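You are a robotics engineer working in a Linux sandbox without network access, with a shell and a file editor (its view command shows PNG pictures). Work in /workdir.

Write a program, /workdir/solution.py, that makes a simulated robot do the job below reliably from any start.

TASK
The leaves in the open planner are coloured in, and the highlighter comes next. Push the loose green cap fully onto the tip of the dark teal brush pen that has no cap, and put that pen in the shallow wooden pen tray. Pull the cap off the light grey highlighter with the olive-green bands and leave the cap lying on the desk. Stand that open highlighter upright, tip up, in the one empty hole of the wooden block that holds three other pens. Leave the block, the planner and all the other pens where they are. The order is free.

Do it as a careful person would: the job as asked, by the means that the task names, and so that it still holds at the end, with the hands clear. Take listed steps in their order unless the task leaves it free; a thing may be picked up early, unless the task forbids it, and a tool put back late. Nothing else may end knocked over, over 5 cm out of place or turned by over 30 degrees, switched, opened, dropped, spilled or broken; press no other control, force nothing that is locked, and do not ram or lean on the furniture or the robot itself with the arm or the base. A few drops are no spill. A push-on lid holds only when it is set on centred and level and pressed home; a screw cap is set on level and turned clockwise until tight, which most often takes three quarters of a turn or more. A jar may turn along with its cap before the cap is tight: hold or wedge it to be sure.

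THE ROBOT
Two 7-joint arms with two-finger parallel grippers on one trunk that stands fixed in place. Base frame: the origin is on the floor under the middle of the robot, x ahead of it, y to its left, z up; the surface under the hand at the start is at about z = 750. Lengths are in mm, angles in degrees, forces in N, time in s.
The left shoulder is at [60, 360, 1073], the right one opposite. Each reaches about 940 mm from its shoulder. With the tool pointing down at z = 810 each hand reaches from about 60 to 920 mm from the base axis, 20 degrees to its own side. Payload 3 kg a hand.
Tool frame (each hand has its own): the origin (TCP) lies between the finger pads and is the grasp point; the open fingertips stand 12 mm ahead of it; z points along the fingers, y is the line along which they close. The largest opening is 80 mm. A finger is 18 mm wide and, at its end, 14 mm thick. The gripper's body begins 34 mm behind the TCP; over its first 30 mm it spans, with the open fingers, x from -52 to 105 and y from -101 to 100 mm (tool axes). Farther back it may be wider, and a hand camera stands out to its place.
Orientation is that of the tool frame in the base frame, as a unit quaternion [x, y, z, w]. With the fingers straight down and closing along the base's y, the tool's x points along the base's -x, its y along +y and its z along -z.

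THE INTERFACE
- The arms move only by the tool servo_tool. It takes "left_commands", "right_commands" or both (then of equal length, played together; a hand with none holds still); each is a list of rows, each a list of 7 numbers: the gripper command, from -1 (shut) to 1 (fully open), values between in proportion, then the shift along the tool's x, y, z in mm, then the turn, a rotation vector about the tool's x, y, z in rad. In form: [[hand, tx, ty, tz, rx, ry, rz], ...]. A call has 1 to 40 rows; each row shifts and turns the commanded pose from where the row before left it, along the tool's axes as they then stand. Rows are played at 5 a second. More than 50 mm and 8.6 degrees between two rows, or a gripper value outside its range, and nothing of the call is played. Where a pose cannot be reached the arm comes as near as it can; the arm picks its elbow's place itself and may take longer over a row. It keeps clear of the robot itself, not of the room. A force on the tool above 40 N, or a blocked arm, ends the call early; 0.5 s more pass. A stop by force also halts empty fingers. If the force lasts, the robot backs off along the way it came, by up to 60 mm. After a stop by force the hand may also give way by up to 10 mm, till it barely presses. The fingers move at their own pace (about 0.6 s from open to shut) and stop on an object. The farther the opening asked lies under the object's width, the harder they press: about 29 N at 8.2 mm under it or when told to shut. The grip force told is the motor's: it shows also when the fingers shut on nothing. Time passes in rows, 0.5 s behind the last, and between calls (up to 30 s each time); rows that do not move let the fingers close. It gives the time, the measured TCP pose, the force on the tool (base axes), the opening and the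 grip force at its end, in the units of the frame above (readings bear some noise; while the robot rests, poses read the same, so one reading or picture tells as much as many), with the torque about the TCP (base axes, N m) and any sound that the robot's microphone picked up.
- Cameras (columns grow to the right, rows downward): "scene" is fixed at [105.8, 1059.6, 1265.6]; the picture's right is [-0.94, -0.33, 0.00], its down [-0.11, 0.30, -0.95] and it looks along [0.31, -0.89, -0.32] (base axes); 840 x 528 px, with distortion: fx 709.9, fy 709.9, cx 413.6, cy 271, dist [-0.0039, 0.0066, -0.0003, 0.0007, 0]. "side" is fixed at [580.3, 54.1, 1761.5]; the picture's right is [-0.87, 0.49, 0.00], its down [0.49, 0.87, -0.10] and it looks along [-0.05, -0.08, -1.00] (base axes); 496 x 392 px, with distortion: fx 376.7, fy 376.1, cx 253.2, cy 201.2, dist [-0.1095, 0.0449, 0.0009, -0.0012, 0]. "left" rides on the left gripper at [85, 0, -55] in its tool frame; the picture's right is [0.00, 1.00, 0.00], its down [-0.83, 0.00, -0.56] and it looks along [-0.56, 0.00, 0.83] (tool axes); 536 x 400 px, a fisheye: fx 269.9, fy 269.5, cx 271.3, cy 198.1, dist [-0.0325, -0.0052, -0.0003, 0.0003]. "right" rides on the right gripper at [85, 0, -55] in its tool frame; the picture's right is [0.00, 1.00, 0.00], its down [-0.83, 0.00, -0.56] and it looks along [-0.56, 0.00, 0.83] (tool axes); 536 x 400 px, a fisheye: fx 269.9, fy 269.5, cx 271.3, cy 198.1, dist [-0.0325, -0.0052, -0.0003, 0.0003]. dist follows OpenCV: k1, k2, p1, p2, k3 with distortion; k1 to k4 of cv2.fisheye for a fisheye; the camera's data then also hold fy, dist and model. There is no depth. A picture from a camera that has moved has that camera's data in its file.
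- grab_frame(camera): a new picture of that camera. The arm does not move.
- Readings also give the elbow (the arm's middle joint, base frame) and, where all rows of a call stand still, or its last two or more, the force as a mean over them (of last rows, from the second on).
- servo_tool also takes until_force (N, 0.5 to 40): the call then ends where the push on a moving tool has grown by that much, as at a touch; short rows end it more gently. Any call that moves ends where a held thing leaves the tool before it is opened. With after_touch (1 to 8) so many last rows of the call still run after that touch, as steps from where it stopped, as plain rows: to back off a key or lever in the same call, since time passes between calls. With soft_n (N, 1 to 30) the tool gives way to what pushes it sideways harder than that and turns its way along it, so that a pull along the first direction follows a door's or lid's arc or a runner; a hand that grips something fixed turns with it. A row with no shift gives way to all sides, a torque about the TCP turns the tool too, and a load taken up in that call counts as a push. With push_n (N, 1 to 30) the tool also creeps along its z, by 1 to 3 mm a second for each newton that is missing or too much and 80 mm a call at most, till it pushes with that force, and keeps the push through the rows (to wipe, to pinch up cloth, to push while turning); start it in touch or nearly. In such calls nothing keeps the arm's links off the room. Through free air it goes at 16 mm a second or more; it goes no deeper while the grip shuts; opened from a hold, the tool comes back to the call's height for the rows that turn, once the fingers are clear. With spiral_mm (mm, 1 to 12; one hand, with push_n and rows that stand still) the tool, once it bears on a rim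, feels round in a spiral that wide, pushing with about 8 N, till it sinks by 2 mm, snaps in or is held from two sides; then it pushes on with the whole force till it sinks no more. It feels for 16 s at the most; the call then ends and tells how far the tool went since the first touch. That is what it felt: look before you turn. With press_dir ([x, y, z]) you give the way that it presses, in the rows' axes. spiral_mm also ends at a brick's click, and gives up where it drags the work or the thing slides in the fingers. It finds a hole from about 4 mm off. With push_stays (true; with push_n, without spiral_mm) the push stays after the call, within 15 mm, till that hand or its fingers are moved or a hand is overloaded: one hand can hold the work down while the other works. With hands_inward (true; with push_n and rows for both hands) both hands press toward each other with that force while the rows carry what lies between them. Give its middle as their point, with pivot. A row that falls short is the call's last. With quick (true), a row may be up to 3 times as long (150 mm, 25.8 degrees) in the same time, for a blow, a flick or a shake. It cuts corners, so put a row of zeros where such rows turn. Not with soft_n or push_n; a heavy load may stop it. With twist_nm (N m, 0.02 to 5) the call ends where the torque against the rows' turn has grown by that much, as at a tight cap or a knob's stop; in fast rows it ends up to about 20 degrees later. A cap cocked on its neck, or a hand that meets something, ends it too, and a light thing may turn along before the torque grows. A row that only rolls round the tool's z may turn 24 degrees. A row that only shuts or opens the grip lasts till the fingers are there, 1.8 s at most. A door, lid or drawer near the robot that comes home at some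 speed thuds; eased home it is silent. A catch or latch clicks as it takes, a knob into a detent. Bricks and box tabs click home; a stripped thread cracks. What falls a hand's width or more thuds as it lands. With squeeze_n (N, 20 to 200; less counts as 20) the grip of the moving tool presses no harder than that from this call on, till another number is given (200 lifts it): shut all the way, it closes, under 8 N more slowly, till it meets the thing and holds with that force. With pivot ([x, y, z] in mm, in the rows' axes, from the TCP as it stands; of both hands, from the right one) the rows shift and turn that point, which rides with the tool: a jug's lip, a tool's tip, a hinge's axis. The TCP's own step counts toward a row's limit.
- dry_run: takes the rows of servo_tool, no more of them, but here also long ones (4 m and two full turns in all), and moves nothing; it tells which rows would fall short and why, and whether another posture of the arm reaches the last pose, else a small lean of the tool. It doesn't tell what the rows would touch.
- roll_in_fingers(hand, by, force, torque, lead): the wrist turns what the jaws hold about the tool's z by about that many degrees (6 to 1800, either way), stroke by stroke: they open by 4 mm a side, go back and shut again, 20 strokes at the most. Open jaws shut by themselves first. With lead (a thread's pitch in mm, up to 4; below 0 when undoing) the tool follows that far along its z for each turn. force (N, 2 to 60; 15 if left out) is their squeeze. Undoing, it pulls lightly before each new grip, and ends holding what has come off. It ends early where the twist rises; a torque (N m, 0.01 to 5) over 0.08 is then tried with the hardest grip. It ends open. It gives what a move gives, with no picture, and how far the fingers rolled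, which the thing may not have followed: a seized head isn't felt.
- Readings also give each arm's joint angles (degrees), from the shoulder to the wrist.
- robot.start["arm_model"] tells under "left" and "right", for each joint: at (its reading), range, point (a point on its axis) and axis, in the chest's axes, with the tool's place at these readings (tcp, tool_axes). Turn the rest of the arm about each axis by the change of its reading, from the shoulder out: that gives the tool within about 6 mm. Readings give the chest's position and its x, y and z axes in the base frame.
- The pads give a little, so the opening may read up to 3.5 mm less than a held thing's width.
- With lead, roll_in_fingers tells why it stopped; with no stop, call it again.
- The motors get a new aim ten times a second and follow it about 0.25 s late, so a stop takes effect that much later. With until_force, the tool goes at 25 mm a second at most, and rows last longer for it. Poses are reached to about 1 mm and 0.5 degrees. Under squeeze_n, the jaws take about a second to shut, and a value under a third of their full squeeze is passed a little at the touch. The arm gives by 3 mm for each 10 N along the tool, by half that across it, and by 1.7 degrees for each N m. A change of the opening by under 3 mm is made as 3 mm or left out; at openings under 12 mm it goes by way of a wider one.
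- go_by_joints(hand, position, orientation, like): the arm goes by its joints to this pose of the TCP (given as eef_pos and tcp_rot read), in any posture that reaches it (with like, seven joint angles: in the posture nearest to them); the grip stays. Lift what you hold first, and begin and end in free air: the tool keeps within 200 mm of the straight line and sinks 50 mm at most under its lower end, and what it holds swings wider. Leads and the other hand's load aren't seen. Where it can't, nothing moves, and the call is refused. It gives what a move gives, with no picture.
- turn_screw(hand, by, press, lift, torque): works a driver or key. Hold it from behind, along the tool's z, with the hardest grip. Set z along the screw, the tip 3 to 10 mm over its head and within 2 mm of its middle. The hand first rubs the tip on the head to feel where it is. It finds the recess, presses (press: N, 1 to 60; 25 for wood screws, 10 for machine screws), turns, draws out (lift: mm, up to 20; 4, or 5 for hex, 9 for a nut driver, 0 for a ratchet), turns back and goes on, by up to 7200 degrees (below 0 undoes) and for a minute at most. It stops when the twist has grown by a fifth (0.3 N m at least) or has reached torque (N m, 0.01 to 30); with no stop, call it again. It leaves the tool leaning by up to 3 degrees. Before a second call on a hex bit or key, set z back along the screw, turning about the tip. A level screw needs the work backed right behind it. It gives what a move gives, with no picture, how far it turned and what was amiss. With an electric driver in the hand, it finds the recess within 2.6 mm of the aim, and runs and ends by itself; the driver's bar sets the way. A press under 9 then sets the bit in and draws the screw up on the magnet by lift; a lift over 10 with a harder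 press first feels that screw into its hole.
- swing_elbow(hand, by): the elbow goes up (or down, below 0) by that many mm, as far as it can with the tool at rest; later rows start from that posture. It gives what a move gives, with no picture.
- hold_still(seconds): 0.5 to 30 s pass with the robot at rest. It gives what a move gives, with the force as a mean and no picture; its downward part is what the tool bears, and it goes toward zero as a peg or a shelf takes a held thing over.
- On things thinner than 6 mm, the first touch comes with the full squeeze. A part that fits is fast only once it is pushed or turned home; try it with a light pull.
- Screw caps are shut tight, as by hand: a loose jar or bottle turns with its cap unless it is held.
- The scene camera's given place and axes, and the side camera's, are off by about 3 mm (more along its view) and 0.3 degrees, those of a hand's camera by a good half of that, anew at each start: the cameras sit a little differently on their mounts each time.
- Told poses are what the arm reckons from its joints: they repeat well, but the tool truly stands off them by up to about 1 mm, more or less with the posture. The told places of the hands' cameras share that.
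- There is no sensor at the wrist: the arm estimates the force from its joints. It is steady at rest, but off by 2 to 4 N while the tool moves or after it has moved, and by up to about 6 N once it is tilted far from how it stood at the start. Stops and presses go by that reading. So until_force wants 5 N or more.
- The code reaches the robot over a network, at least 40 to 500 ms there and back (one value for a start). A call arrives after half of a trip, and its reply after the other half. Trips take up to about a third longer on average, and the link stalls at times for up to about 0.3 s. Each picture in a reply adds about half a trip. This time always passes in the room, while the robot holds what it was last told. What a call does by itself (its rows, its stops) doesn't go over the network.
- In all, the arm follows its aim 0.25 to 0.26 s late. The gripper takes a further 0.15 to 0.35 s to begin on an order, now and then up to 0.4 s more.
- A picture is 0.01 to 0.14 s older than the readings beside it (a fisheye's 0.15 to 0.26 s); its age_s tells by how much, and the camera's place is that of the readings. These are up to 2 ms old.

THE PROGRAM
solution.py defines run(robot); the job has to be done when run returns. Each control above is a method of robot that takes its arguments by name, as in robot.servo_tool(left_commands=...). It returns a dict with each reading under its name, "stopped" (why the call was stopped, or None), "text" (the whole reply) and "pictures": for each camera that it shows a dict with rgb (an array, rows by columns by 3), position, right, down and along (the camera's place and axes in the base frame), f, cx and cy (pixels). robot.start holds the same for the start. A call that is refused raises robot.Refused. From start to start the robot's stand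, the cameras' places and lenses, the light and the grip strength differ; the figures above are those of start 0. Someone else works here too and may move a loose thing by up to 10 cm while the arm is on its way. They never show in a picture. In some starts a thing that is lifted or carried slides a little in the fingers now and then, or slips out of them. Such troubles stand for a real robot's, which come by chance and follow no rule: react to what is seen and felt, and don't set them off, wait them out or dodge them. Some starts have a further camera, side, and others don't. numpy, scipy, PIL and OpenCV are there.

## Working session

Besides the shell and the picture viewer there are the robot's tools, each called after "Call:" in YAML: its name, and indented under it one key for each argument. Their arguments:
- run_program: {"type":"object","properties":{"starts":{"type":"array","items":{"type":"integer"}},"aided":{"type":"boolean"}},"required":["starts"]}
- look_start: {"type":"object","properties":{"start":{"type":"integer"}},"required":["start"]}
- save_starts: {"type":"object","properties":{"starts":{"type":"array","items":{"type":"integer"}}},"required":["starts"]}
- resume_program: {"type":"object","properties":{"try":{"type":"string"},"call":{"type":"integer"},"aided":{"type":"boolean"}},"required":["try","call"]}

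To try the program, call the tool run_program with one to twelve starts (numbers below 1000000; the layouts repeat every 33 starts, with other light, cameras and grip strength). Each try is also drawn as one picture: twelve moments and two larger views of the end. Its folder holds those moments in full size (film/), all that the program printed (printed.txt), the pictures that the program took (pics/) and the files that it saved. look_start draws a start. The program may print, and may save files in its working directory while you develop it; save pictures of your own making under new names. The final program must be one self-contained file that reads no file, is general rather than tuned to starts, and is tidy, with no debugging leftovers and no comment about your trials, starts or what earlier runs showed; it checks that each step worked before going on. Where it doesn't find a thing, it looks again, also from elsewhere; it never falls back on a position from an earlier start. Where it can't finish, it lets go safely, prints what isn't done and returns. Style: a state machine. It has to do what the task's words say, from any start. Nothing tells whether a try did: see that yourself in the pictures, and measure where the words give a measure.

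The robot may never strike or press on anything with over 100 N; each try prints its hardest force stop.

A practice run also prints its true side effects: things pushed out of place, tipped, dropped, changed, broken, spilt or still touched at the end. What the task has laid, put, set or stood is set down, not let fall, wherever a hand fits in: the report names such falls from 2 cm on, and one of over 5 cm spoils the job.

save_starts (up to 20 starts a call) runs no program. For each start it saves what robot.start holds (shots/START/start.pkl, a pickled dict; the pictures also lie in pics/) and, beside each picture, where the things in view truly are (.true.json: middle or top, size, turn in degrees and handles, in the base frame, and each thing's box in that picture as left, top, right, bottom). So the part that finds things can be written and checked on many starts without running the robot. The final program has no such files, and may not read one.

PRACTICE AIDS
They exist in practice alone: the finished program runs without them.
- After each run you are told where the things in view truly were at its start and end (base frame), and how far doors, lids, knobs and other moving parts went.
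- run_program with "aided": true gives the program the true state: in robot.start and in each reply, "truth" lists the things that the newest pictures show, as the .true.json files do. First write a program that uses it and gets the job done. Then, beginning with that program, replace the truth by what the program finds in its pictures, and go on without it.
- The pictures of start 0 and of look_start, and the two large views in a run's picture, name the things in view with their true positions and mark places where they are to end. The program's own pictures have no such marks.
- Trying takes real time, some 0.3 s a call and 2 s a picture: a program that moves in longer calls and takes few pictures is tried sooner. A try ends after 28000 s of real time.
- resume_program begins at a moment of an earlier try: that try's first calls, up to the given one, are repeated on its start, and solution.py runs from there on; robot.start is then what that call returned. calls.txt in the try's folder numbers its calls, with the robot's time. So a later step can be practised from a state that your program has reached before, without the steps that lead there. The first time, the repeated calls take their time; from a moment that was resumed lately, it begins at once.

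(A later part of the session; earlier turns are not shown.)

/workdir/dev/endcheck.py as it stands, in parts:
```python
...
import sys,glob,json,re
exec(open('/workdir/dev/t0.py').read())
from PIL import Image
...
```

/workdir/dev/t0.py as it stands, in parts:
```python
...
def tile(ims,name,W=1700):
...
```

Call:
run_program:
  starts: [1088,2089,3090,4091,5092,6093,7094,8095,9096,10097,11098,12099]

```text
start 1088: the program ran to its end; ended at 366 s after 149 calls; force stops 0; side effects: none; picture: runs/042_start1088/film.png
truly, at the start (base frame, mm): sage brush pen middle [768.0, -104.0, 767.0], turned 13.0 degrees; pen tray top [450.0, -150.0, 755.0], turned -90.0 degrees; olive highlighter middle [418.0, 100.0, 756.0], turned -90.0 degrees; marker stand's hole top [520.0, 256.0, 754.0], turned 90.0 degrees; blush highlighter cap middle [521.0, 230.0, 872.0], turned 180.0 degrees; sepia fineliner cap middle [521.0, 204.0, 872.0], turned 180.0 degrees; black fineliner cap middle [521.0, 178.0, 872.0], turned 180.0 degrees; blush highlighter middle [520.0, 230.0, 816.0], turned 180.0 degrees; sepia fineliner middle [520.0, 204.0, 816.0], turned 180.0 degrees; black fineliner middle [520.0, 178.0, 816.0], turned 180.0 degrees; marker stand middle [520.0, 217.0, 779.0], turned 90.0 degrees; sand brush pen middle [561.0, 330.0, 755.0], turned 90.0 degrees; sand pen cap middle [485.0, 330.0, 756.0], turned 90.0 degrees; binder clip lever middle [701.0, 181.0, 765.0], turned to 32.9 degrees (shut 0.0, open 67.0); ochre brush pen middle [561.0, 380.0, 755.0], turned 90.0 degrees; wire binder clip middle [698.0, 192.0, 752.0], turned 107.0 degrees
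truly, at the end (base frame, mm): sage brush pen middle [455.0, -218.0, 761.0], turned 106.0 degrees; pen tray top [450.0, -150.0, 755.0], turned -90.0 degrees; olive highlighter middle [521.0, 258.0, 816.0], turned 0.0 degrees; marker stand's hole top [520.0, 256.0, 754.0], turned 90.0 degrees; olive highlighter cap middle [637.0, -239.0, 757.0], turned -70.0 degrees; rose brush pen middle [717.0, -217.0, 755.0], turned 154.0 degrees; black fineliner cap middle [521.0, 178.0, 872.0], turned 180.0 degrees; sepia fineliner cap middle [521.0, 204.0, 872.0], turned 180.0 degrees; eraser middle [580.0, -420.0, 756.0], turned -70.0 degrees; brick pen cap middle [520.0, -167.0, 761.0], turned -90.0 degrees; rose pen cap middle [751.0, -149.0, 756.0], turned 154.0 degrees; left calendar page middle [727.0, 116.0, 762.0], its own corners [[609.0, 146.0, 764.0], [653.0, 16.0, 759.0], [847.0, 84.0, 759.0], [799.0, 214.0, 764.0]], 100% lying open; blush highlighter cap middle [521.0, 230.0, 872.0], turned 180.0 degrees; mist pen cap middle [522.0, -147.0, 761.0], turned -90.0 degrees; planner cover middle [726.0, 118.0, 757.0], turned to 177.9 degrees (shut 0.0, open 180.0); binder clip lever middle [702.0, 180.0, 765.0], turned to 32.4 degrees (shut 0.0, open 67.0)
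truly, parts that move: binder clip lever turns from 0 (shut) to 67 (open) degrees: 32.9 at the start, 32.4 to 33.5 on the way, 32.4 at the end; binder clip lever turns from 0 (shut) to 67 (open) degrees: 32.9 at the start, 32 to 34.2 on the way, 34.2 at the end; planner cover turns from 0 (shut) to 180 (open) degrees: 177.9 at the start, 177.9 to 177.9 on the way, 177.9 at the end; binder clip lever turns from 0 (shut) to 68 (open) degrees: 31.4 at the start, 31.4 to 31.4 on the way, 31.4 at the end; binder clip lever turns from 0 (shut) to 67 (open) degrees: 32.7 at the start, 32.7 to 33.8 on the way, 33.8 at the end; label printer's power key slides from 0 (shut) to 2 (open) mm: -0 at the start, -0 to -0 on the way, -0 at the end
Trouble while trying to lay the highlighter's cap on the desk: the right hand has lost its load

start 2089: the program ran to its end; ended at 287 s after 125 calls; force stops 0; side effects: none; picture: runs/042_start2089/film.png
truly, at the start (base frame, mm): sage brush pen middle [768.0, -154.0, 767.0], turned 13.0 degrees; pen tray top [450.0, -200.0, 755.0], turned -90.0 degrees; olive highlighter middle [418.0, 50.0, 756.0], turned -90.0 degrees; marker stand's hole top [520.0, 206.0, 754.0], turned 90.0 degrees; blush highlighter cap middle [521.0, 180.0, 872.0], turned 180.0 degrees; sepia fineliner cap middle [521.0, 154.0, 872.0], turned 180.0 degrees; black fineliner cap middle [521.0, 128.0, 872.0], turned 180.0 degrees; blush highlighter middle [520.0, 180.0, 816.0], turned 180.0 degrees; sepia fineliner middle [520.0, 154.0, 816.0], turned 180.0 degrees; black fineliner middle [520.0, 128.0, 816.0], turned 180.0 degrees; marker stand middle [520.0, 167.0, 779.0], turned 90.0 degrees; brick pen cap middle [520.0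, -217.0, 761.0], turned -90.0 degrees; mist pen cap middle [522.0, -197.0, 761.0], turned -90.0 degrees; sand pen cap middle [485.0, 280.0, 756.0], turned 90.0 degrees; sand brush pen middle [561.0, 280.0, 755.0], turned 90.0 degrees; brick brush pen middle [444.0, -217.0, 760.0], turned -90.0 degrees
truly, at the end (base frame, mm): sage brush pen middle [454.0, -269.0, 760.0], turned 106.0 degrees; pen tray top [450.0, -200.0, 755.0], turned -90.0 degrees; olive highlighter middle [521.0, 207.0, 816.0], turned 0.0 degrees; marker stand's hole top [521.0, 206.0, 754.0], turned 90.0 degrees; olive highlighter cap middle [643.0, -254.0, 755.0], turned 90.0 degrees; rose brush pen middle [717.0, -267.0, 755.0], turned 154.0 degrees; black fineliner cap middle [521.0, 128.0, 872.0], turned 179.0 degrees; sepia fineliner cap middle [521.0, 154.0, 872.0], turned 180.0 degrees; rose pen cap middle [751.0, -199.0, 756.0], turned 154.0 degrees; brick pen cap middle [520.0, -217.0, 761.0], turned -90.0 degrees; blush highlighter cap middle [521.0, 180.0, 872.0], turned 180.0 degrees; mist pen cap middle [522.0, -197.0, 761.0], turned -90.0 degrees; cocoa pen cap middle [521.0, -176.0, 761.0], turned -90.0 degrees; binder clip lever middle [702.0, 131.0, 766.0], turned to 33.6 degrees (shut 0.0, open 67.0); sky pen cap middle [520.0, -156.0, 761.0], turned -90.0 degrees; left calendar page middle [727.0, 66.0, 762.0], its own corners [[609.0, 96.0, 764.0], [653.0, -34.0, 759.0], [847.0, 34.0, 759.0], [799.0, 164.0, 764.0]], 100% lying open
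truly, parts that move: binder clip lever turns from 0 (shut) to 67 (open) degrees: 32.9 at the start, 32.1 to 33.6 on the way, 33.6 at the end; binder clip lever turns from 0 (shut) to 68 (open) degrees: 31.4 at the start, 31.4 to 31.4 on the way, 31.4 at the end; planner cover turns from 0 (shut) to 180 (open) degrees: 177.9 at the start, 177.9 to 177.9 on the way, 177.9 at the end; binder clip lever turns from 0 (shut) to 67 (open) degrees: 32.1 at the start, 32.1 to 33.6 on the way, 33.6 at the end; binder clip lever turns from 0 (shut) to 68 (open) degrees: 31.4 at the start, 31.4 to 31.4 on the way, 31.4 at the end

start 3090: the program ran to its end; ended at 275 s after 125 calls; force stops 0; side effects: none; picture: runs/042_start3090/film.png
truly, at the start (base frame, mm): sage brush pen middle [768.0, -154.0, 767.0], turned 13.0 degrees; pen tray top [450.0, -200.0, 755.0], turned -90.0 degrees; olive highlighter middle [418.0, 50.0, 756.0], turned -90.0 degrees; marker stand's hole top [520.0, 206.0, 754.0], turned 90.0 degrees; blush highlighter cap middle [521.0, 180.0, 872.0], turned -180.0 degrees; sepia fineliner cap middle [521.0, 154.0, 872.0], turned -180.0 degrees; black fineliner cap middle [521.0, 128.0, 872.0], turned -180.0 degrees; blush highlighter middle [520.0, 180.0, 816.0], turned -180.0 degrees; sepia fineliner middle [520.0, 154.0, 816.0], turned -180.0 degrees; black fineliner middle [520.0, 128.0, 816.0], turned -180.0 degrees; marker stand middle [520.0, 167.0, 779.0], turned 90.0 degrees; sand pen cap middle [485.0, 280.0, 756.0], turned 90.0 degrees; sand brush pen middle [561.0, 280.0, 755.0], turned 90.0 degrees; ochre pen cap middle [485.0, 330.0, 756.0], turned 90.0 degrees; ochre brush pen middle [561.0, 330.0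, 755.0], turned 90.0 degrees; brick pen cap middle [520.0, -217.0, 761.0], turned -90.0 degrees
truly, at the end (base frame, mm): sage brush pen middle [456.0, -269.0, 761.0], turned 106.0 degrees; pen tray top [450.0, -200.0, 755.0], turned -90.0 degrees; olive highlighter middle [520.0, 207.0, 816.0], turned 2.0 degrees; marker stand's hole top [520.0, 206.0, 754.0], turned 90.0 degrees; olive highlighter cap middle [640.0, -253.0, 755.0], turned 90.0 degrees; rose brush pen middle [717.0, -267.0, 755.0], turned 154.0 degrees; black fineliner cap middle [521.0, 128.0, 872.0], turned 180.0 degrees; sepia fineliner cap middle [521.0, 154.0, 872.0], turned 180.0 degrees; rose pen cap middle [751.0, -199.0, 756.0], turned 154.0 degrees; brick pen cap middle [520.0, -217.0, 761.0], turned -90.0 degrees; blush highlighter cap middle [521.0, 180.0, 872.0], turned 180.0 degrees; mist pen cap middle [522.0, -196.0, 761.0], turned -90.0 degrees; cocoa pen cap middle [521.0, -176.0, 761.0], turned -90.0 degrees; binder clip lever middle [701.0, 130.0, 765.0], turned to 32.2 degrees (shut 0.0, open 67.0); sky pen cap middle [520.0, -155.0, 761.0], turned -90.0 degrees; left calendar page middle [727.0, 66.0, 762.0], its own corners [[609.0, 96.0, 764.0], [653.0, -34.0, 759.0], [847.0, 35.0, 759.0], [799.0, 164.0, 764.0]], 100% lying open
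truly, parts that move: binder clip lever turns from 0 (shut) to 67 (open) degrees: 32.9 at the start, 32 to 34.1 on the way, 32 at the end; binder clip lever turns from 0 (shut) to 68 (open) degrees: 31.4 at the start, 31.4 to 31.4 on the way, 31.4 at the end; planner cover turns from 0 (shut) to 180 (open) degrees: 177.9 at the start, 177.9 to 177.9 on the way, 177.9 at the end; binder clip lever turns from 0 (shut) to 67 (open) degrees: 33.9 at the start, 32.2 to 33.9 on the way, 32.2 at the end

start 4091: the program ran to its end; ended at 295 s after 126 calls; force stops 0; side effects: none; picture: runs/042_start4091/film.png
truly, at the start (base frame, mm): sage brush pen middle [768.0, -104.0, 767.0], turned 13.0 degrees; pen tray top [450.0, -150.0, 755.0], turned -90.0 degrees; olive highlighter middle [418.0, 100.0, 756.0], turned -90.0 degrees; marker stand's hole top [520.0, 256.0, 754.0], turned 90.0 degrees; blush highlighter cap middle [521.0, 230.0, 872.0], turned 180.0 degrees; sepia fineliner cap middle [521.0, 204.0, 872.0], turned 180.0 degrees; black fineliner cap middle [521.0, 178.0, 872.0], turned 180.0 degrees; blush highlighter middle [520.0, 230.0, 816.0], turned 180.0 degrees; sepia fineliner middle [520.0, 204.0, 816.0], turned 180.0 degrees; black fineliner middle [520.0, 178.0, 816.0], turned 180.0 degrees; brick pen cap middle [520.0, -167.0, 761.0], turned -90.0 degrees; mist pen cap middle [522.0, -147.0, 761.0], turned -90.0 degrees; cocoa pen cap middle [521.0, -126.0, 761.0], turned -90.0 degrees; marker stand middle [520.0, 217.0, 779.0], turned 90.0 degrees; sky pen cap middle [520.0, -106.0, 761.0], turned -90.0 degrees; brick brush pen middle [444.0, -167.0, 760.0], turned -90.0 degrees
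truly, at the end (base frame, mm): sage brush pen middle [455.0, -221.0, 761.0], turned 106.0 degrees; pen tray top [450.0, -150.0, 755.0], turned -90.0 degrees; olive highlighter middle [520.0, 256.0, 816.0], turned 0.0 degrees; marker stand's hole top [520.0, 256.0, 754.0], turned 90.0 degrees; olive highlighter cap middle [639.0, -245.0, 755.0], turned -160.0 degrees; rose brush pen middle [717.0, -217.0, 755.0], turned 154.0 degrees; black fineliner cap middle [521.0, 178.0, 872.0], turned 180.0 degrees; sepia fineliner cap middle [521.0, 204.0, 872.0], turned 180.0 degrees; eraser middle [580.0, -420.0, 756.0], turned -70.0 degrees; brick pen cap middle [520.0, -167.0, 761.0], turned -90.0 degrees; rose pen cap middle [751.0, -149.0, 756.0], turned 154.0 degrees; left calendar page middle [727.0, 116.0, 762.0], its own corners [[609.0, 146.0, 764.0], [653.0, 16.0, 759.0], [847.0, 84.0, 759.0], [799.0, 214.0, 764.0]], 100% lying open; blush highlighter cap middle [521.0, 230.0, 872.0], turned 180.0 degrees; mist pen cap middle [522.0, -147.0, 761.0], turned -90.0 degrees; planner cover middle [726.0, 118.0, 757.0], turned to 177.9 degrees (shut 0.0, open 180.0); binder clip lever middle [702.0, 180.0, 765.0], turned to 32.3 degrees (shut 0.0, open 67.0)
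truly, parts that move: binder clip lever turns from 0 (shut) to 67 (open) degrees: 32.9 at the start, 32.6 to 33.6 on the way, 32.8 at the end; planner cover turns from 0 (shut) to 180 (open) degrees: 177.9 at the start, 177.9 to 177.9 on the way, 177.9 at the end; binder clip lever turns from 0 (shut) to 68 (open) degrees: 31.4 at the start, 31.4 to 31.4 on the way, 31.4 at the end; binder clip lever turns from 0 (shut) to 67 (open) degrees: 32.9 at the start, 32.3 to 33.3 on the way, 32.3 at the end; label printer's power key slides from 0 (shut) to 2 (open) mm: -0 at the start, -0 to -0 on the way, -0 at the end

start 5092: the program ran to its end; ended at 282 s after 125 calls; force stops 0; side effects: none; picture: runs/042_start5092/film.png
truly, at the start (base frame, mm): sage brush pen middle [768.0, -154.0, 767.0], turned 13.0 degrees; pen tray top [450.0, -200.0, 755.0], turned -90.0 degrees; olive highlighter middle [418.0, 50.0, 756.0], turned -90.0 degrees; marker stand's hole top [520.0, 206.0, 754.0], turned 90.0 degrees; blush highlighter cap middle [521.0, 180.0, 872.0], turned 180.0 degrees; sepia fineliner cap middle [521.0, 154.0, 872.0], turned 180.0 degrees; black fineliner cap middle [521.0, 128.0, 872.0], turned 180.0 degrees; blush highlighter middle [520.0, 180.0, 816.0], turned 180.0 degrees; sepia fineliner middle [520.0, 154.0, 816.0], turned 180.0 degrees; black fineliner middle [520.0, 128.0, 816.0], turned 180.0 degrees; brick pen cap middle [520.0, -217.0, 761.0], turned -90.0 degrees; brick brush pen middle [444.0, -217.0, 760.0], turned -90.0 degrees; marker stand middle [520.0, 167.0, 779.0], turned 90.0 degrees; mist pen cap middle [522.0, -197.0, 761.0], turned -90.0 degrees; mist brush pen middle [446.0, -197.0, 760.0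], turned -90.0 degrees; binder clip lever middle [701.0, 131.0, 765.0], turned to 32.9 degrees (shut 0.0, open 67.0)
truly, at the end (base frame, mm): sage brush pen middle [455.0, -267.0, 761.0], turned 107.0 degrees; pen tray top [450.0, -200.0, 755.0], turned -90.0 degrees; olive highlighter middle [520.0, 206.0, 816.0], turned -2.0 degrees; marker stand's hole top [520.0, 206.0, 754.0], turned 90.0 degrees; olive highlighter cap middle [642.0, -256.0, 755.0], turned 84.0 degrees; rose brush pen middle [717.0, -267.0, 755.0], turned 154.0 degrees; black fineliner cap middle [521.0, 128.0, 872.0], turned 180.0 degrees; sepia fineliner cap middle [521.0, 154.0, 872.0], turned 180.0 degrees; rose pen cap middle [751.0, -199.0, 756.0], turned 154.0 degrees; brick pen cap middle [520.0, -217.0, 761.0], turned -90.0 degrees; blush highlighter cap middle [521.0, 180.0, 872.0], turned 180.0 degrees; mist pen cap middle [522.0, -197.0, 761.0], turned -90.0 degrees; cocoa pen cap middle [521.0, -176.0, 761.0], turned -90.0 degrees; binder clip lever middle [702.0, 130.0, 765.0], turned to 32.3 degrees (shut 0.0, open 67.0); left calendar page middle [727.0, 66.0, 762.0], its own corners [[609.0, 96.0, 764.0], [653.0, -35.0, 759.0], [847.0, 34.0, 759.0], [799.0, 164.0, 764.0]], 100% lying open; sky pen cap middle [520.0, -156.0, 761.0], turned -90.0 degrees
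truly, parts that move: binder clip lever turns from 0 (shut) to 67 (open) degrees: 32.9 at the start, 32.3 to 33.4 on the way, 32.3 at the end; binder clip lever turns from 0 (shut) to 67 (open) degrees: 32.9 at the start, 32.3 to 33.6 on the way, 33.6 at the end; binder clip lever turns from 0 (shut) to 68 (open) degrees: 31.4 at the start, 31.4 to 31.4 on the way, 31.4 at the end; planner cover turns from 0 (shut) to 180 (open) degrees: 177.9 at the start, 177.9 to 177.9 on the way, 177.9 at the end

start 6093: the program ran to its end; ended at 282 s after 125 calls; force stops 0; side effects: none; picture: runs/042_start6093/film.png
truly, at the start (base frame, mm): sage brush pen middle [768.0, -154.0, 767.0], turned 13.0 degrees; pen tray top [450.0, -200.0, 755.0], turned -90.0 degrees; olive highlighter middle [418.0, 50.0, 756.0], turned -90.0 degrees; marker stand's hole top [520.0, 206.0, 754.0], turned 90.0 degrees; blush highlighter cap middle [521.0, 180.0, 872.0], turned -180.0 degrees; sepia fineliner cap middle [521.0, 154.0, 872.0], turned -180.0 degrees; black fineliner cap middle [521.0, 128.0, 872.0], turned -180.0 degrees; blush highlighter middle [520.0, 180.0, 816.0], turned -180.0 degrees; sepia fineliner middle [520.0, 154.0, 816.0], turned -180.0 degrees; black fineliner middle [520.0, 128.0, 816.0], turned -180.0 degrees; marker stand middle [520.0, 167.0, 779.0], turned 90.0 degrees; sand brush pen middle [561.0, 280.0, 755.0], turned 90.0 degrees; binder clip lever middle [701.0, 131.0, 765.0], turned to 32.9 degrees (shut 0.0, open 67.0); sand pen cap middle [485.0, 280.0, 756.0], turned 90.0 degrees; ochre brush pen middle [561.0, 330.0, 755.0], turned 90.0 degrees; wire binder clip middle [698.0, 142.0, 752.0], turned 107.0 degrees
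truly, at the end (base frame, mm): sage brush pen middle [454.0, -269.0, 761.0], turned 106.0 degrees; pen tray top [450.0, -200.0, 755.0], turned -90.0 degrees; olive highlighter middle [520.0, 206.0, 816.0], turned 0.0 degrees; marker stand's hole top [520.0, 206.0, 754.0], turned 90.0 degrees; olive highlighter cap middle [642.0, -255.0, 755.0], turned 92.0 degrees; rose brush pen middle [717.0, -267.0, 755.0], turned 154.0 degrees; black fineliner cap middle [521.0, 128.0, 872.0], turned 180.0 degrees; sepia fineliner cap middle [521.0, 154.0, 872.0], turned 180.0 degrees; rose pen cap middle [751.0, -199.0, 756.0], turned 154.0 degrees; brick pen cap middle [520.0, -217.0, 761.0], turned -90.0 degrees; blush highlighter cap middle [521.0, 180.0, 872.0], turned 180.0 degrees; mist pen cap middle [522.0, -196.0, 761.0], turned -90.0 degrees; cocoa pen cap middle [521.0, -176.0, 761.0], turned -90.0 degrees; binder clip lever middle [701.0, 131.0, 765.0], turned to 32.5 degrees (shut 0.0, open 67.0); left calendar page middle [727.0, 66.0, 762.0], its own corners [[609.0, 96.0, 764.0], [653.0, -34.0, 759.0], [847.0, 35.0, 759.0], [799.0, 164.0, 764.0]], 100% lying open; sky pen cap middle [520.0, -155.0, 761.0], turned -90.0 degrees
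truly, parts that move: binder clip lever turns from 0 (shut) to 67 (open) degrees: 32.9 at the start, 32.2 to 32.9 on the way, 32.5 at the end; binder clip lever turns from 0 (shut) to 67 (open) degrees: 32.9 at the start, 32.3 to 33.9 on the way, 33.9 at the end; binder clip lever turns from 0 (shut) to 68 (open) degrees: 31.4 at the start, 31.4 to 31.4 on the way, 31.4 at the end; planner cover turns from 0 (shut) to 180 (open) degrees: 177.9 at the start, 177.9 to 177.9 on the way, 177.9 at the end

start 7094: the program ran to its end; ended at 289 s after 126 calls; force stops 0; side effects: none; picture: runs/042_start7094/film.png
truly, at the start (base frame, mm): sage brush pen middle [768.0, -104.0, 767.0], turned 13.0 degrees; pen tray top [450.0, -150.0, 755.0], turned -90.0 degrees; olive highlighter middle [418.0, 100.0, 756.0], turned -90.0 degrees; marker stand's hole top [520.0, 256.0, 754.0], turned 90.0 degrees; sepia fineliner cap middle [521.0, 204.0, 872.0], turned -180.0 degrees; blush highlighter cap middle [521.0, 230.0, 872.0], turned -180.0 degrees; black fineliner cap middle [521.0, 178.0, 872.0], turned -180.0 degrees; mist pen cap middle [522.0, -147.0, 761.0], turned -90.0 degrees; brick pen cap middle [520.0, -167.0, 761.0], turned -90.0 degrees; cocoa pen cap middle [521.0, -126.0, 761.0], turned -90.0 degrees; sky pen cap middle [520.0, -106.0, 761.0], turned -90.0 degrees; plum pen cap middle [522.0, -85.0, 761.0], turned -90.0 degrees; coral pen cap middle [521.0, -65.0, 761.0], turned -90.0 degrees; sepia fineliner middle [520.0, 204.0, 816.0], turned -180.0 degrees; blush highlighter middle [520.0, 230.0, 816.0], turned -180.0 degrees; black fineliner middle [520.0, 178.0, 816.0], turned -180.0 degrees
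truly, at the end (base frame, mm): sage brush pen middle [454.0, -216.0, 761.0], turned 106.0 degrees; pen tray top [450.0, -150.0, 755.0], turned -90.0 degrees; olive highlighter middle [520.0, 257.0, 816.0], turned 0.0 degrees; marker stand's hole top [520.0, 256.0, 754.0], turned 90.0 degrees; olive highlighter cap middle [642.0, -246.0, 755.0], turned -161.0 degrees; rose brush pen middle [717.0, -217.0, 755.0], turned 154.0 degrees; black fineliner cap middle [521.0, 178.0, 872.0], turned -180.0 degrees; sepia fineliner cap middle [521.0, 204.0, 872.0], turned -180.0 degrees; eraser middle [580.0, -420.0, 756.0], turned -70.0 degrees; brick pen cap middle [520.0, -167.0, 761.0], turned -90.0 degrees; rose pen cap middle [751.0, -149.0, 756.0], turned 154.0 degrees; left calendar page middle [727.0, 116.0, 762.0], its own corners [[609.0, 146.0, 764.0], [653.0, 16.0, 759.0], [847.0, 85.0, 759.0], [799.0, 214.0, 764.0]], 100% lying open; blush highlighter cap middle [521.0, 230.0, 872.0], turned -180.0 degrees; planner cover middle [726.0, 118.0, 757.0], turned to 177.9 degrees (shut 0.0, open 180.0); mist pen cap middle [522.0, -146.0, 761.0], turned -90.0 degrees; binder clip lever middle [701.0, 181.0, 765.0], turned to 32.4 degrees (shut 0.0, open 67.0)
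truly, parts that move: binder clip lever turns from 0 (shut) to 67 (open) degrees: 32.9 at the start, 32.1 to 33.9 on the way, 32.1 at the end; planner cover turns from 0 (shut) to 180 (open) degrees: 177.9 at the start, 177.9 to 177.9 on the way, 177.9 at the end; binder clip lever turns from 0 (shut) to 68 (open) degrees: 31.4 at the start, 31.4 to 31.4 on the way, 31.4 at the end; binder clip lever turns from 0 (shut) to 67 (open) degrees: 32.9 at the start, 32.4 to 33.1 on the way, 32.4 at the end; label printer's power key slides from 0 (shut) to 2 (open) mm: -0 at the start, -0 to -0 on the way, -0 at the end

start 8095: the program ran to its end; ended at 320 s after 138 calls; force stops 0; side effects: none; picture: runs/042_start8095/film.png
truly, at the start (base frame, mm): sage brush pen middle [768.0, -154.0, 767.0], turned 13.0 degrees; pen tray top [450.0, -200.0, 755.0], turned -90.0 degrees; olive highlighter middle [418.0, 50.0, 756.0], turned -90.0 degrees; marker stand's hole top [520.0, 206.0, 754.0], turned 90.0 degrees; blush highlighter cap middle [521.0, 180.0, 872.0], turned -180.0 degrees; sepia fineliner cap middle [521.0, 154.0, 872.0], turned -180.0 degrees; black fineliner cap middle [521.0, 128.0, 872.0], turned -180.0 degrees; blush highlighter middle [520.0, 180.0, 816.0], turned -180.0 degrees; sepia fineliner middle [520.0, 154.0, 816.0], turned -180.0 degrees; black fineliner middle [520.0, 128.0, 816.0], turned -180.0 degrees; marker stand middle [520.0, 167.0, 779.0], turned 90.0 degrees; brick pen cap middle [520.0, -217.0, 761.0], turned -90.0 degrees; mist pen cap middle [522.0, -197.0, 761.0], turned -90.0 degrees; cocoa pen cap middle [521.0, -176.0, 761.0], turned -90.0 degrees; brick brush pen middle [445.0, -217.0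, 760.0], turned -90.0 degrees; pen tray middle [450.0, -200.0, 758.0], turned -90.0 degrees
truly, at the end (base frame, mm): sage brush pen middle [455.0, -269.0, 761.0], turned 106.0 degrees; pen tray top [450.0, -200.0, 755.0], turned -90.0 degrees; olive highlighter middle [520.0, 207.0, 816.0], turned -1.0 degrees; marker stand's hole top [520.0, 206.0, 754.0], turned 90.0 degrees; olive highlighter cap middle [639.0, -253.0, 755.0], turned 91.0 degrees; rose brush pen middle [717.0, -267.0, 755.0], turned 154.0 degrees; black fineliner cap middle [521.0, 128.0, 872.0], turned 180.0 degrees; sepia fineliner cap middle [521.0, 154.0, 872.0], turned 180.0 degrees; rose pen cap middle [751.0, -199.0, 756.0], turned 154.0 degrees; brick pen cap middle [520.0, -217.0, 761.0], turned -90.0 degrees; blush highlighter cap middle [521.0, 180.0, 872.0], turned 180.0 degrees; mist pen cap middle [522.0, -197.0, 761.0], turned -90.0 degrees; cocoa pen cap middle [521.0, -176.0, 761.0], turned -90.0 degrees; binder clip lever middle [702.0, 130.0, 766.0], turned to 33.3 degrees (shut 0.0, open 67.0); sky pen cap middle [520.0, -156.0, 761.0], turned -90.0 degrees; left calendar page middle [727.0, 66.0, 762.0], its own corners [[609.0, 96.0, 764.0], [653.0, -34.0, 759.0], [847.0, 35.0, 759.0], [799.0, 164.0, 764.0]], 100% lying open
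truly, parts that move: binder clip lever turns from 0 (shut) to 67 (open) degrees: 32.9 at the start, 32 to 34 on the way, 33.8 at the end; binder clip lever turns from 0 (shut) to 68 (open) degrees: 31.4 at the start, 31.4 to 31.4 on the way, 31.4 at the end; planner cover turns from 0 (shut) to 180 (open) degrees: 177.9 at the start, 177.9 to 177.9 on the way, 177.9 at the end; binder clip lever turns from 0 (shut) to 67 (open) degrees: 32 at the start, 32 to 33.3 on the way, 33.3 at the end; binder clip lever turns from 0 (shut) to 68 (open) degrees: 31.4 at the start, 31.4 to 31.4 on the way, 31.4 at the end; label printer's power key slides from 0 (shut) to 2 (open) mm: -0 at the start, -0 to -0 on the way, -0 at the end
Trouble while trying to lay the highlighter's cap on the desk: the right hand has lost its load

start 9096: the program ran to its end; ended at 277 s after 125 calls; force stops 0; side effects: none; picture: runs/042_start9096/film.png
truly, at the start (base frame, mm): sage brush pen middle [768.0, -154.0, 767.0], turned 13.0 degrees; pen tray top [450.0, -200.0, 755.0], turned -90.0 degrees; olive highlighter middle [418.0, 50.0, 756.0], turned -90.0 degrees; marker stand's hole top [520.0, 206.0, 754.0], turned 90.0 degrees; blush highlighter cap middle [521.0, 180.0, 872.0], turned 180.0 degrees; sepia fineliner cap middle [521.0, 154.0, 872.0], turned 180.0 degrees; black fineliner cap middle [521.0, 128.0, 872.0], turned 180.0 degrees; blush highlighter middle [520.0, 180.0, 816.0], turned 180.0 degrees; sepia fineliner middle [520.0, 154.0, 816.0], turned 180.0 degrees; sand brush pen middle [561.0, 280.0, 755.0], turned 90.0 degrees; ochre brush pen middle [561.0, 330.0, 755.0], turned 90.0 degrees; black fineliner middle [520.0, 128.0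, 816.0], turned 180.0 degrees; marker stand middle [520.0, 167.0, 779.0], turned 90.0 degrees; sand pen cap middle [485.0, 280.0, 756.0], turned 90.0 degrees; ochre pen cap middle [485.0, 330.0, 756.0], turned 90.0 degrees; brick pen cap middle [520.0, -217.0, 761.0], turned -90.0 degrees
truly, at the end (base frame, mm): sage brush pen middle [455.0, -267.0, 761.0], turned 106.0 degrees; pen tray top [450.0, -200.0, 755.0], turned -90.0 degrees; olive highlighter middle [520.0, 207.0, 816.0], turned 0.0 degrees; marker stand's hole top [520.0, 206.0, 754.0], turned 90.0 degrees; olive highlighter cap middle [645.0, -255.0, 755.0], turned 90.0 degrees; rose brush pen middle [717.0, -267.0, 755.0], turned 154.0 degrees; black fineliner cap middle [521.0, 128.0, 872.0], turned 180.0 degrees; sepia fineliner cap middle [521.0, 154.0, 872.0], turned 180.0 degrees; rose pen cap middle [751.0, -199.0, 756.0], turned 154.0 degrees; brick pen cap middle [520.0, -217.0, 761.0], turned -90.0 degrees; blush highlighter cap middle [521.0, 180.0, 872.0], turned 180.0 degrees; mist pen cap middle [522.0, -197.0, 761.0], turned -90.0 degrees; cocoa pen cap middle [521.0, -176.0, 761.0], turned -90.0 degrees; binder clip lever middle [701.0, 130.0, 766.0], turned to 33.3 degrees (shut 0.0, open 67.0); sky pen cap middle [520.0, -156.0, 761.0], turned -90.0 degrees; left calendar page middle [727.0, 66.0, 762.0], its own corners [[609.0, 96.0, 764.0], [653.0, -34.0, 759.0], [847.0, 34.0, 759.0], [799.0, 164.0, 764.0]], 100% lying open
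truly, parts that move: binder clip lever turns from 0 (shut) to 67 (open) degrees: 32.9 at the start, 32.3 to 33.5 on the way, 32.5 at the end; binder clip lever turns from 0 (shut) to 68 (open) degrees: 31.4 at the start, 31.4 to 31.4 on the way, 31.4 at the end; planner cover turns from 0 (shut) to 180 (open) degrees: 177.9 at the start, 177.9 to 177.9 on the way, 177.9 at the end; binder clip lever turns from 0 (shut) to 67 (open) degrees: 32.3 at the start, 32.3 to 33.3 on the way, 33.3 at the end

start 10097: the program ran to its end; ended at 312 s after 126 calls; force stops 0; side effects: none; picture: runs/042_start10097/film.png
truly, at the start (base frame, mm): sage brush pen middle [768.0, -104.0, 767.0], turned 13.0 degrees; pen tray top [450.0, -150.0, 755.0], turned -90.0 degrees; olive highlighter middle [418.0, 100.0, 756.0], turned -90.0 degrees; marker stand's hole top [520.0, 256.0, 754.0], turned 90.0 degrees; blush highlighter cap middle [521.0, 230.0, 872.0], turned 180.0 degrees; sepia fineliner cap middle [521.0, 204.0, 872.0], turned 180.0 degrees; black fineliner cap middle [521.0, 178.0, 872.0], turned 180.0 degrees; blush highlighter middle [520.0, 230.0, 816.0], turned 180.0 degrees; sepia fineliner middle [520.0, 204.0, 816.0], turned 180.0 degrees; black fineliner middle [520.0, 178.0, 816.0], turned 180.0 degrees; marker stand middle [520.0, 217.0, 779.0], turned 90.0 degrees; brick pen cap middle [520.0, -167.0, 761.0], turned -90.0 degrees; mist pen cap middle [522.0, -147.0, 761.0], turned -90.0 degrees; cocoa pen cap middle [521.0, -126.0, 761.0], turned -90.0 degrees; sky pen cap middle [520.0, -106.0, 761.0], turned -90.0 degrees; plum pen cap middle [522.0, -85.0, 761.0], turned -90.0 degrees
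truly, at the end (base frame, mm): sage brush pen middle [454.0, -218.0, 761.0], turned 106.0 degrees; pen tray top [450.0, -150.0, 755.0], turned -90.0 degrees; olive highlighter middle [519.0, 256.0, 816.0], turned 1.0 degrees; marker stand's hole top [519.0, 256.0, 754.0], turned 90.0 degrees; olive highlighter cap middle [643.0, -250.0, 755.0], turned -159.0 degrees; rose brush pen middle [717.0, -217.0, 755.0], turned 154.0 degrees; black fineliner cap middle [521.0, 178.0, 872.0], turned -180.0 degrees; sepia fineliner cap middle [521.0, 204.0, 872.0], turned -180.0 degrees; eraser middle [580.0, -420.0, 756.0], turned -70.0 degrees; brick pen cap middle [520.0, -167.0, 761.0], turned -90.0 degrees; rose pen cap middle [751.0, -149.0, 756.0], turned 154.0 degrees; left calendar page middle [727.0, 116.0, 762.0], its own corners [[609.0, 146.0, 764.0], [653.0, 16.0, 759.0], [847.0, 84.0, 759.0], [799.0, 214.0, 764.0]], 100% lying open; blush highlighter cap middle [521.0, 230.0, 872.0], turned -180.0 degrees; mist pen cap middle [522.0, -147.0, 761.0], turned -90.0 degrees; planner cover middle [726.0, 118.0, 757.0], turned to 177.9 degrees (shut 0.0, open 180.0); binder clip lever middle [701.0, 180.0, 766.0], turned to 33.5 degrees (shut 0.0, open 67.0)
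truly, parts that move: binder clip lever turns from 0 (shut) to 67 (open) degrees: 32.9 at the start, 32.3 to 33.6 on the way, 32.3 at the end; planner cover turns from 0 (shut) to 180 (open) degrees: 177.9 at the start, 177.9 to 177.9 on the way, 177.9 at the end; binder clip lever turns from 0 (shut) to 68 (open) degrees: 31.4 at the start, 31.4 to 31.4 on the way, 31.4 at the end; binder clip lever turns from 0 (shut) to 67 (open) degrees: 32.9 at the start, 32.2 to 33.9 on the way, 33.5 at the end; label printer's power key slides from 0 (shut) to 2 (open) mm: -0 at the start, -0 to -0 on the way, -0 at the end

start 11098: the program ran to its end; ended at 269 s after 125 calls; force stops 0; side effects: none; picture: runs/042_start11098/film.png
truly, at the start (base frame, mm): sage brush pen middle [768.0, -154.0, 767.0], turned 13.0 degrees; pen tray top [450.0, -200.0, 755.0], turned -90.0 degrees; olive highlighter middle [418.0, 50.0, 756.0], turned -90.0 degrees; marker stand's hole top [520.0, 206.0, 754.0], turned 90.0 degrees; blush highlighter cap middle [521.0, 180.0, 872.0], turned -180.0 degrees; sepia fineliner cap middle [521.0, 154.0, 872.0], turned -180.0 degrees; black fineliner cap middle [521.0, 128.0, 872.0], turned -180.0 degrees; blush highlighter middle [520.0, 180.0, 816.0], turned -180.0 degrees; sepia fineliner middle [520.0, 154.0, 816.0], turned -180.0 degrees; black fineliner middle [520.0, 128.0, 816.0], turned -180.0 degrees; mist pen cap middle [522.0, -197.0, 761.0], turned -90.0 degrees; brick pen cap middle [520.0, -217.0, 761.0], turned -90.0 degrees; cocoa pen cap middle [521.0, -176.0, 761.0], turned -90.0 degrees; marker stand middle [520.0, 167.0, 779.0], turned 90.0 degrees; sky pen cap middle [520.0, -156.0,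 761.0], turned -90.0 degrees; plum pen cap middle [522.0, -135.0, 761.0], turned -90.0 degrees
truly, at the end (base frame, mm): sage brush pen middle [455.0, -268.0, 761.0], turned 106.0 degrees; pen tray top [450.0, -200.0, 755.0], turned -90.0 degrees; olive highlighter middle [519.0, 207.0, 816.0], turned 0.0 degrees; marker stand's hole top [520.0, 206.0, 754.0], turned 90.0 degrees; olive highlighter cap middle [638.0, -254.0, 755.0], turned 90.0 degrees; rose brush pen middle [717.0, -267.0, 755.0], turned 154.0 degrees; black fineliner cap middle [521.0, 128.0, 872.0], turned -180.0 degrees; sepia fineliner cap middle [521.0, 154.0, 872.0], turned -180.0 degrees; rose pen cap middle [751.0, -199.0, 756.0], turned 154.0 degrees; brick pen cap middle [520.0, -217.0, 761.0], turned -90.0 degrees; blush highlighter cap middle [521.0, 180.0, 872.0], turned -180.0 degrees; mist pen cap middle [522.0, -196.0, 761.0], turned -90.0 degrees; cocoa pen cap middle [521.0, -176.0, 761.0], turned -90.0 degrees; binder clip lever middle [701.0, 131.0, 765.0], turned to 33.2 degrees (shut 0.0, open 67.0); sky pen cap middle [520.0, -155.0, 761.0], turned -90.0 degrees; left calendar page middle [727.0, 66.0, 762.0], its own corners [[609.0, 96.0, 764.0], [653.0, -34.0, 759.0], [847.0, 35.0, 759.0], [799.0, 164.0, 764.0]], 100% lying open
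truly, parts that move: binder clip lever turns from 0 (shut) to 67 (open) degrees: 32.9 at the start, 32.2 to 33.8 on the way, 33.5 at the end; binder clip lever turns from 0 (shut) to 68 (open) degrees: 31.4 at the start, 31.4 to 31.4 on the way, 31.4 at the end; planner cover turns from 0 (shut) to 180 (open) degrees: 177.9 at the start, 177.9 to 177.9 on the way, 177.9 at the end; binder clip lever turns from 0 (shut) to 67 (open) degrees: 32.2 at the start, 32.2 to 33.2 on the way, 33.2 at the end

start 12099: the program ran to its end; ended at 271 s after 125 calls; force stops 0; side effects: none; picture: runs/042_start12099/film.png
truly, at the start (base frame, mm): sage brush pen middle [768.0, -154.0, 767.0], turned 13.0 degrees; pen tray top [450.0, -200.0, 755.0], turned -90.0 degrees; olive highlighter middle [418.0, 50.0, 756.0], turned -90.0 degrees; marker stand's hole top [520.0, 206.0, 754.0], turned 90.0 degrees; sepia fineliner cap middle [521.0, 154.0, 872.0], turned -180.0 degrees; black fineliner cap middle [521.0, 128.0, 872.0], turned -180.0 degrees; blush highlighter cap middle [521.0, 180.0, 872.0], turned -180.0 degrees; sepia fineliner middle [520.0, 154.0, 816.0], turned -180.0 degrees; blush highlighter middle [520.0, 180.0, 816.0], turned -180.0 degrees; black fineliner middle [520.0, 128.0, 816.0], turned -180.0 degrees; marker stand middle [520.0, 167.0, 779.0], turned 90.0 degrees; brick pen cap middle [520.0, -217.0, 761.0], turned -90.0 degrees; mist pen cap middle [522.0, -197.0, 761.0], turned -90.0 degrees; cocoa pen cap middle [521.0, -176.0, 761.0], turned -90.0 degrees; sky pen cap middle [520.0, -156.0, 761.0], turned -90.0 degrees; brick brush pen middle [445.0, -217.0, 760.0], turned -90.0 degrees
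truly, at the end (base frame, mm): sage brush pen middle [454.0, -268.0, 761.0], turned 106.0 degrees; pen tray top [450.0, -200.0, 755.0], turned -90.0 degrees; olive highlighter middle [519.0, 206.0, 816.0], turned -1.0 degrees; marker stand's hole top [519.0, 207.0, 754.0], turned 90.0 degrees; olive highlighter cap middle [639.0, -253.0, 755.0], turned 92.0 degrees; rose brush pen middle [717.0, -267.0, 755.0], turned 154.0 degrees; black fineliner cap middle [521.0, 128.0, 872.0], turned -180.0 degrees; sepia fineliner cap middle [521.0, 154.0, 872.0], turned -180.0 degrees; rose pen cap middle [751.0, -199.0, 756.0], turned 154.0 degrees; brick pen cap middle [520.0, -217.0, 761.0], turned -90.0 degrees; blush highlighter cap middle [521.0, 180.0, 872.0], turned -180.0 degrees; mist pen cap middle [522.0, -197.0, 761.0], turned -90.0 degrees; cocoa pen cap middle [521.0, -176.0, 761.0], turned -90.0 degrees; binder clip lever middle [701.0, 130.0, 765.0], turned to 32.0 degrees (shut 0.0, open 67.0); sky pen cap middle [520.0, -156.0, 761.0], turned -90.0 degrees; left calendar page middle [727.0, 66.0, 762.0], its own corners [[609.0, 96.0, 764.0], [653.0, -34.0, 759.0], [847.0, 35.0, 759.0], [799.0, 164.0, 764.0]], 100% lying open
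truly, parts that move: binder clip lever turns from 0 (shut) to 67 (open) degrees: 32.9 at the start, 32.2 to 33.9 on the way, 33.9 at the end; binder clip lever turns from 0 (shut) to 68 (open) degrees: 31.4 at the start, 31.4 to 31.4 on the way, 31.4 at the end; planner cover turns from 0 (shut) to 180 (open) degrees: 177.9 at the start, 177.9 to 177.9 on the way, 177.9 at the end; binder clip lever turns from 0 (shut) to 67 (open) degrees: 32.2 at the start, 32 to 32.2 on the way, 32 at the end
```

```bash
cd /workdir && python3 dev/endcheck.py 042; cmp solution.py runs/042_start1088/solution.py && echo same; grep -h "Not done" runs/04[12]_*/printed.txt | wc -l; for k in 041_start80 041_start81 042_start1088 042_start8095; do echo == $k; grep -n -i -E "left the tool|thud" runs/$k/calls.txt | cut -c1-200; done
```

```text
1088 0.90 [ 456.64 -218.04  758.94] 089_right.json
2089 0.88 [ 450.38 -269.07  759.97] 085_right.json
3090 0.90 [ 455.29 -269.77  763.23] 085_right.json
4091 0.89 [ 453.53 -224.56  761.31] 085_right.json
5092 0.92 [ 455.53 -266.34  759.86] 085_right.json
6093 0.88 [ 453.45 -267.62  760.61] 085_right.json
7094 0.88 [ 455.67 -218.08  760.64] 085_right.json
8095 0.88 [ 454.18 -269.59  760.99] 085_right.json
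9096 0.82 [ 454.45 -268.92  762.66] 085_right.json
10097 0.91 [ 452.06 -219.98  763.05] 085_right.json
11098 0.66 [ 461.54 -265.04  761.38] 085_right.json
12099 0.90 [ 454.48 -267.06  761.75] 085_right.json
same
0
== 041_start80
== 041_start81
== 042_start1088
== 042_start8095
```

View /workdir/view/a.png

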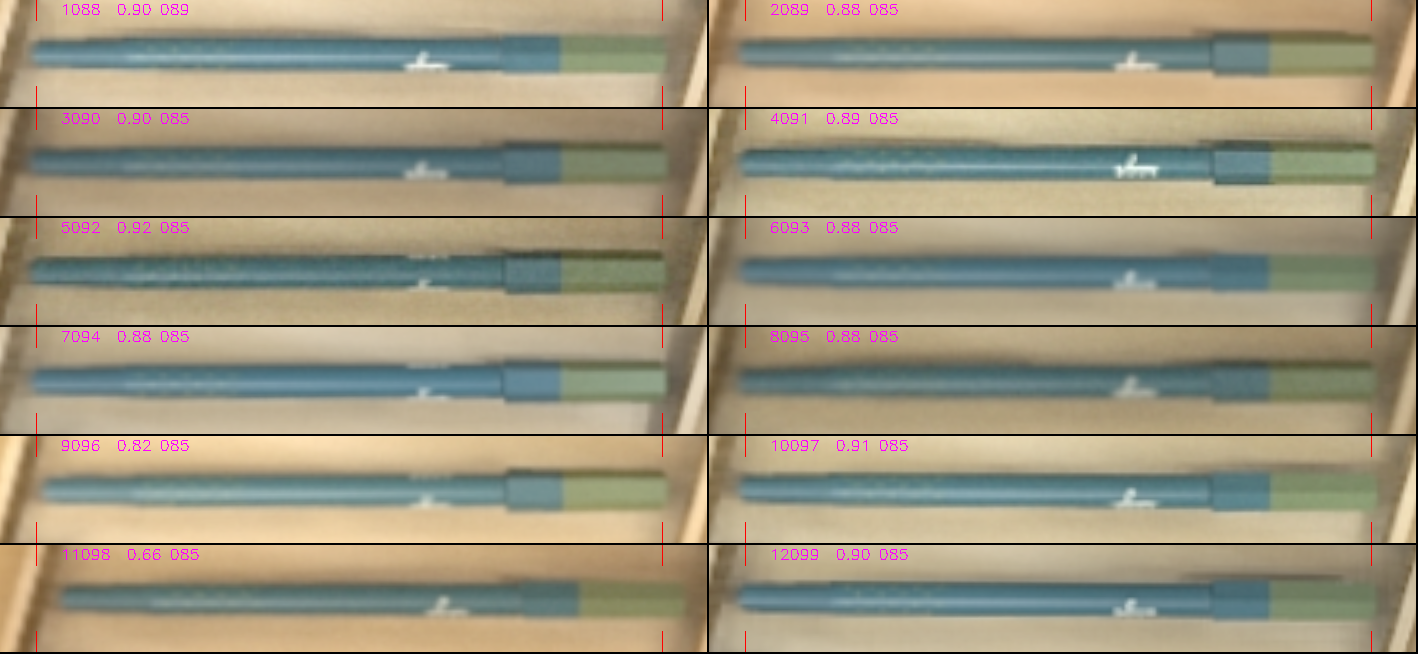

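View /workdir/runs/042_start1088/film.png

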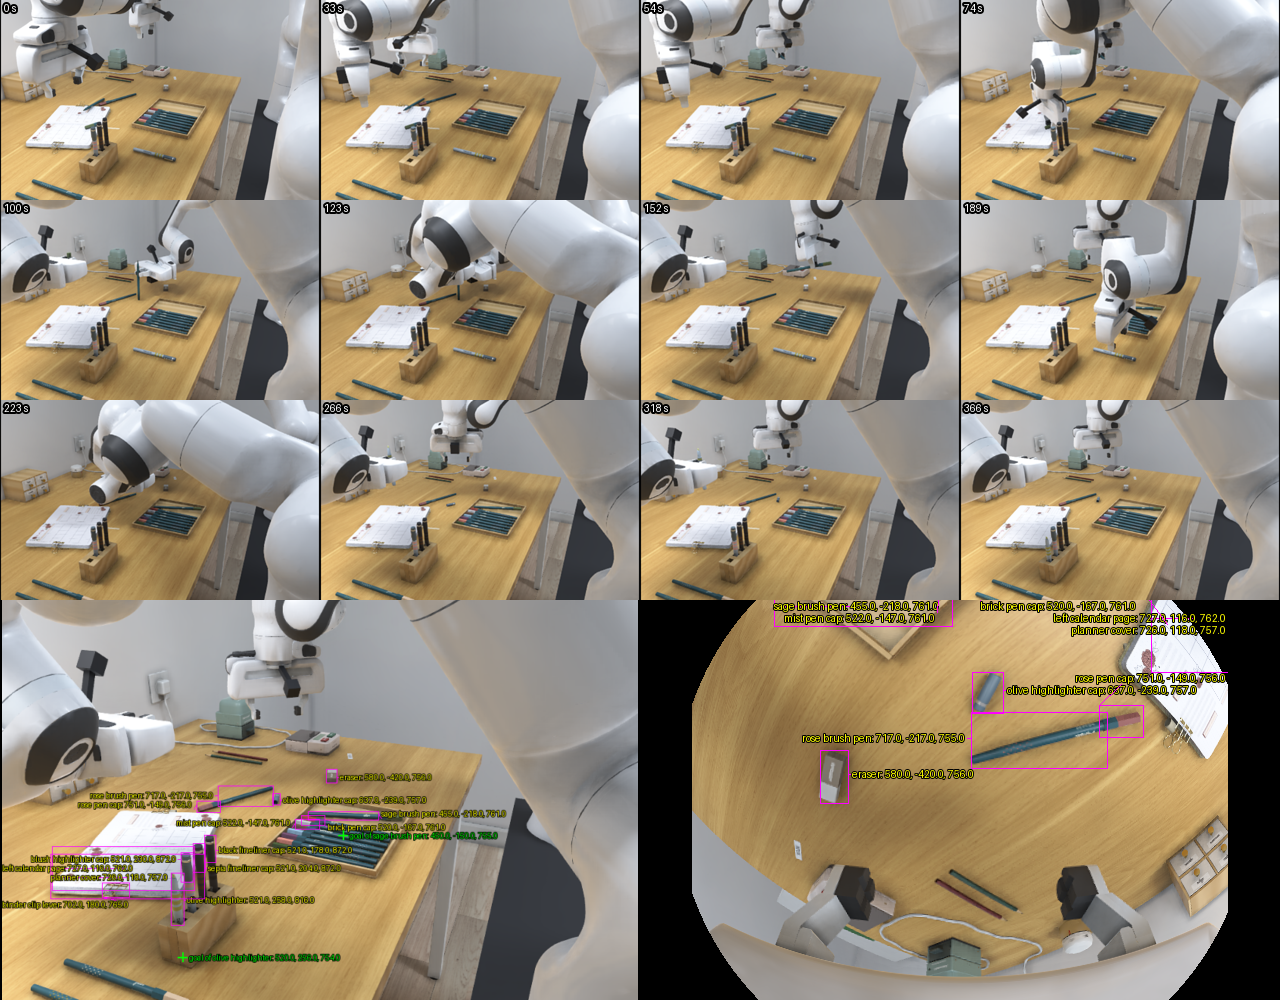

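```bash
cd /workdir && python3 - <<'E'
exec(open('dev/t0.py').read())
ims=[]
for d in sorted(glob.glob('runs/04[12]_start*')):
    f=sorted(glob.glob(d+'/pics/*_right.png'))[-1]
    im=cv2.imread(f)[20:290,180:360]; im=np.ascontiguousarray((255*(im/255.)**0.75).astype(np.uint8))
    cv2.putText(im,d.split('start')[1],(2,12),0,0.45,(255,0,255),1); ims.append(im)
tile(ims,'a',1460)
E
```

```text
(no output)
```

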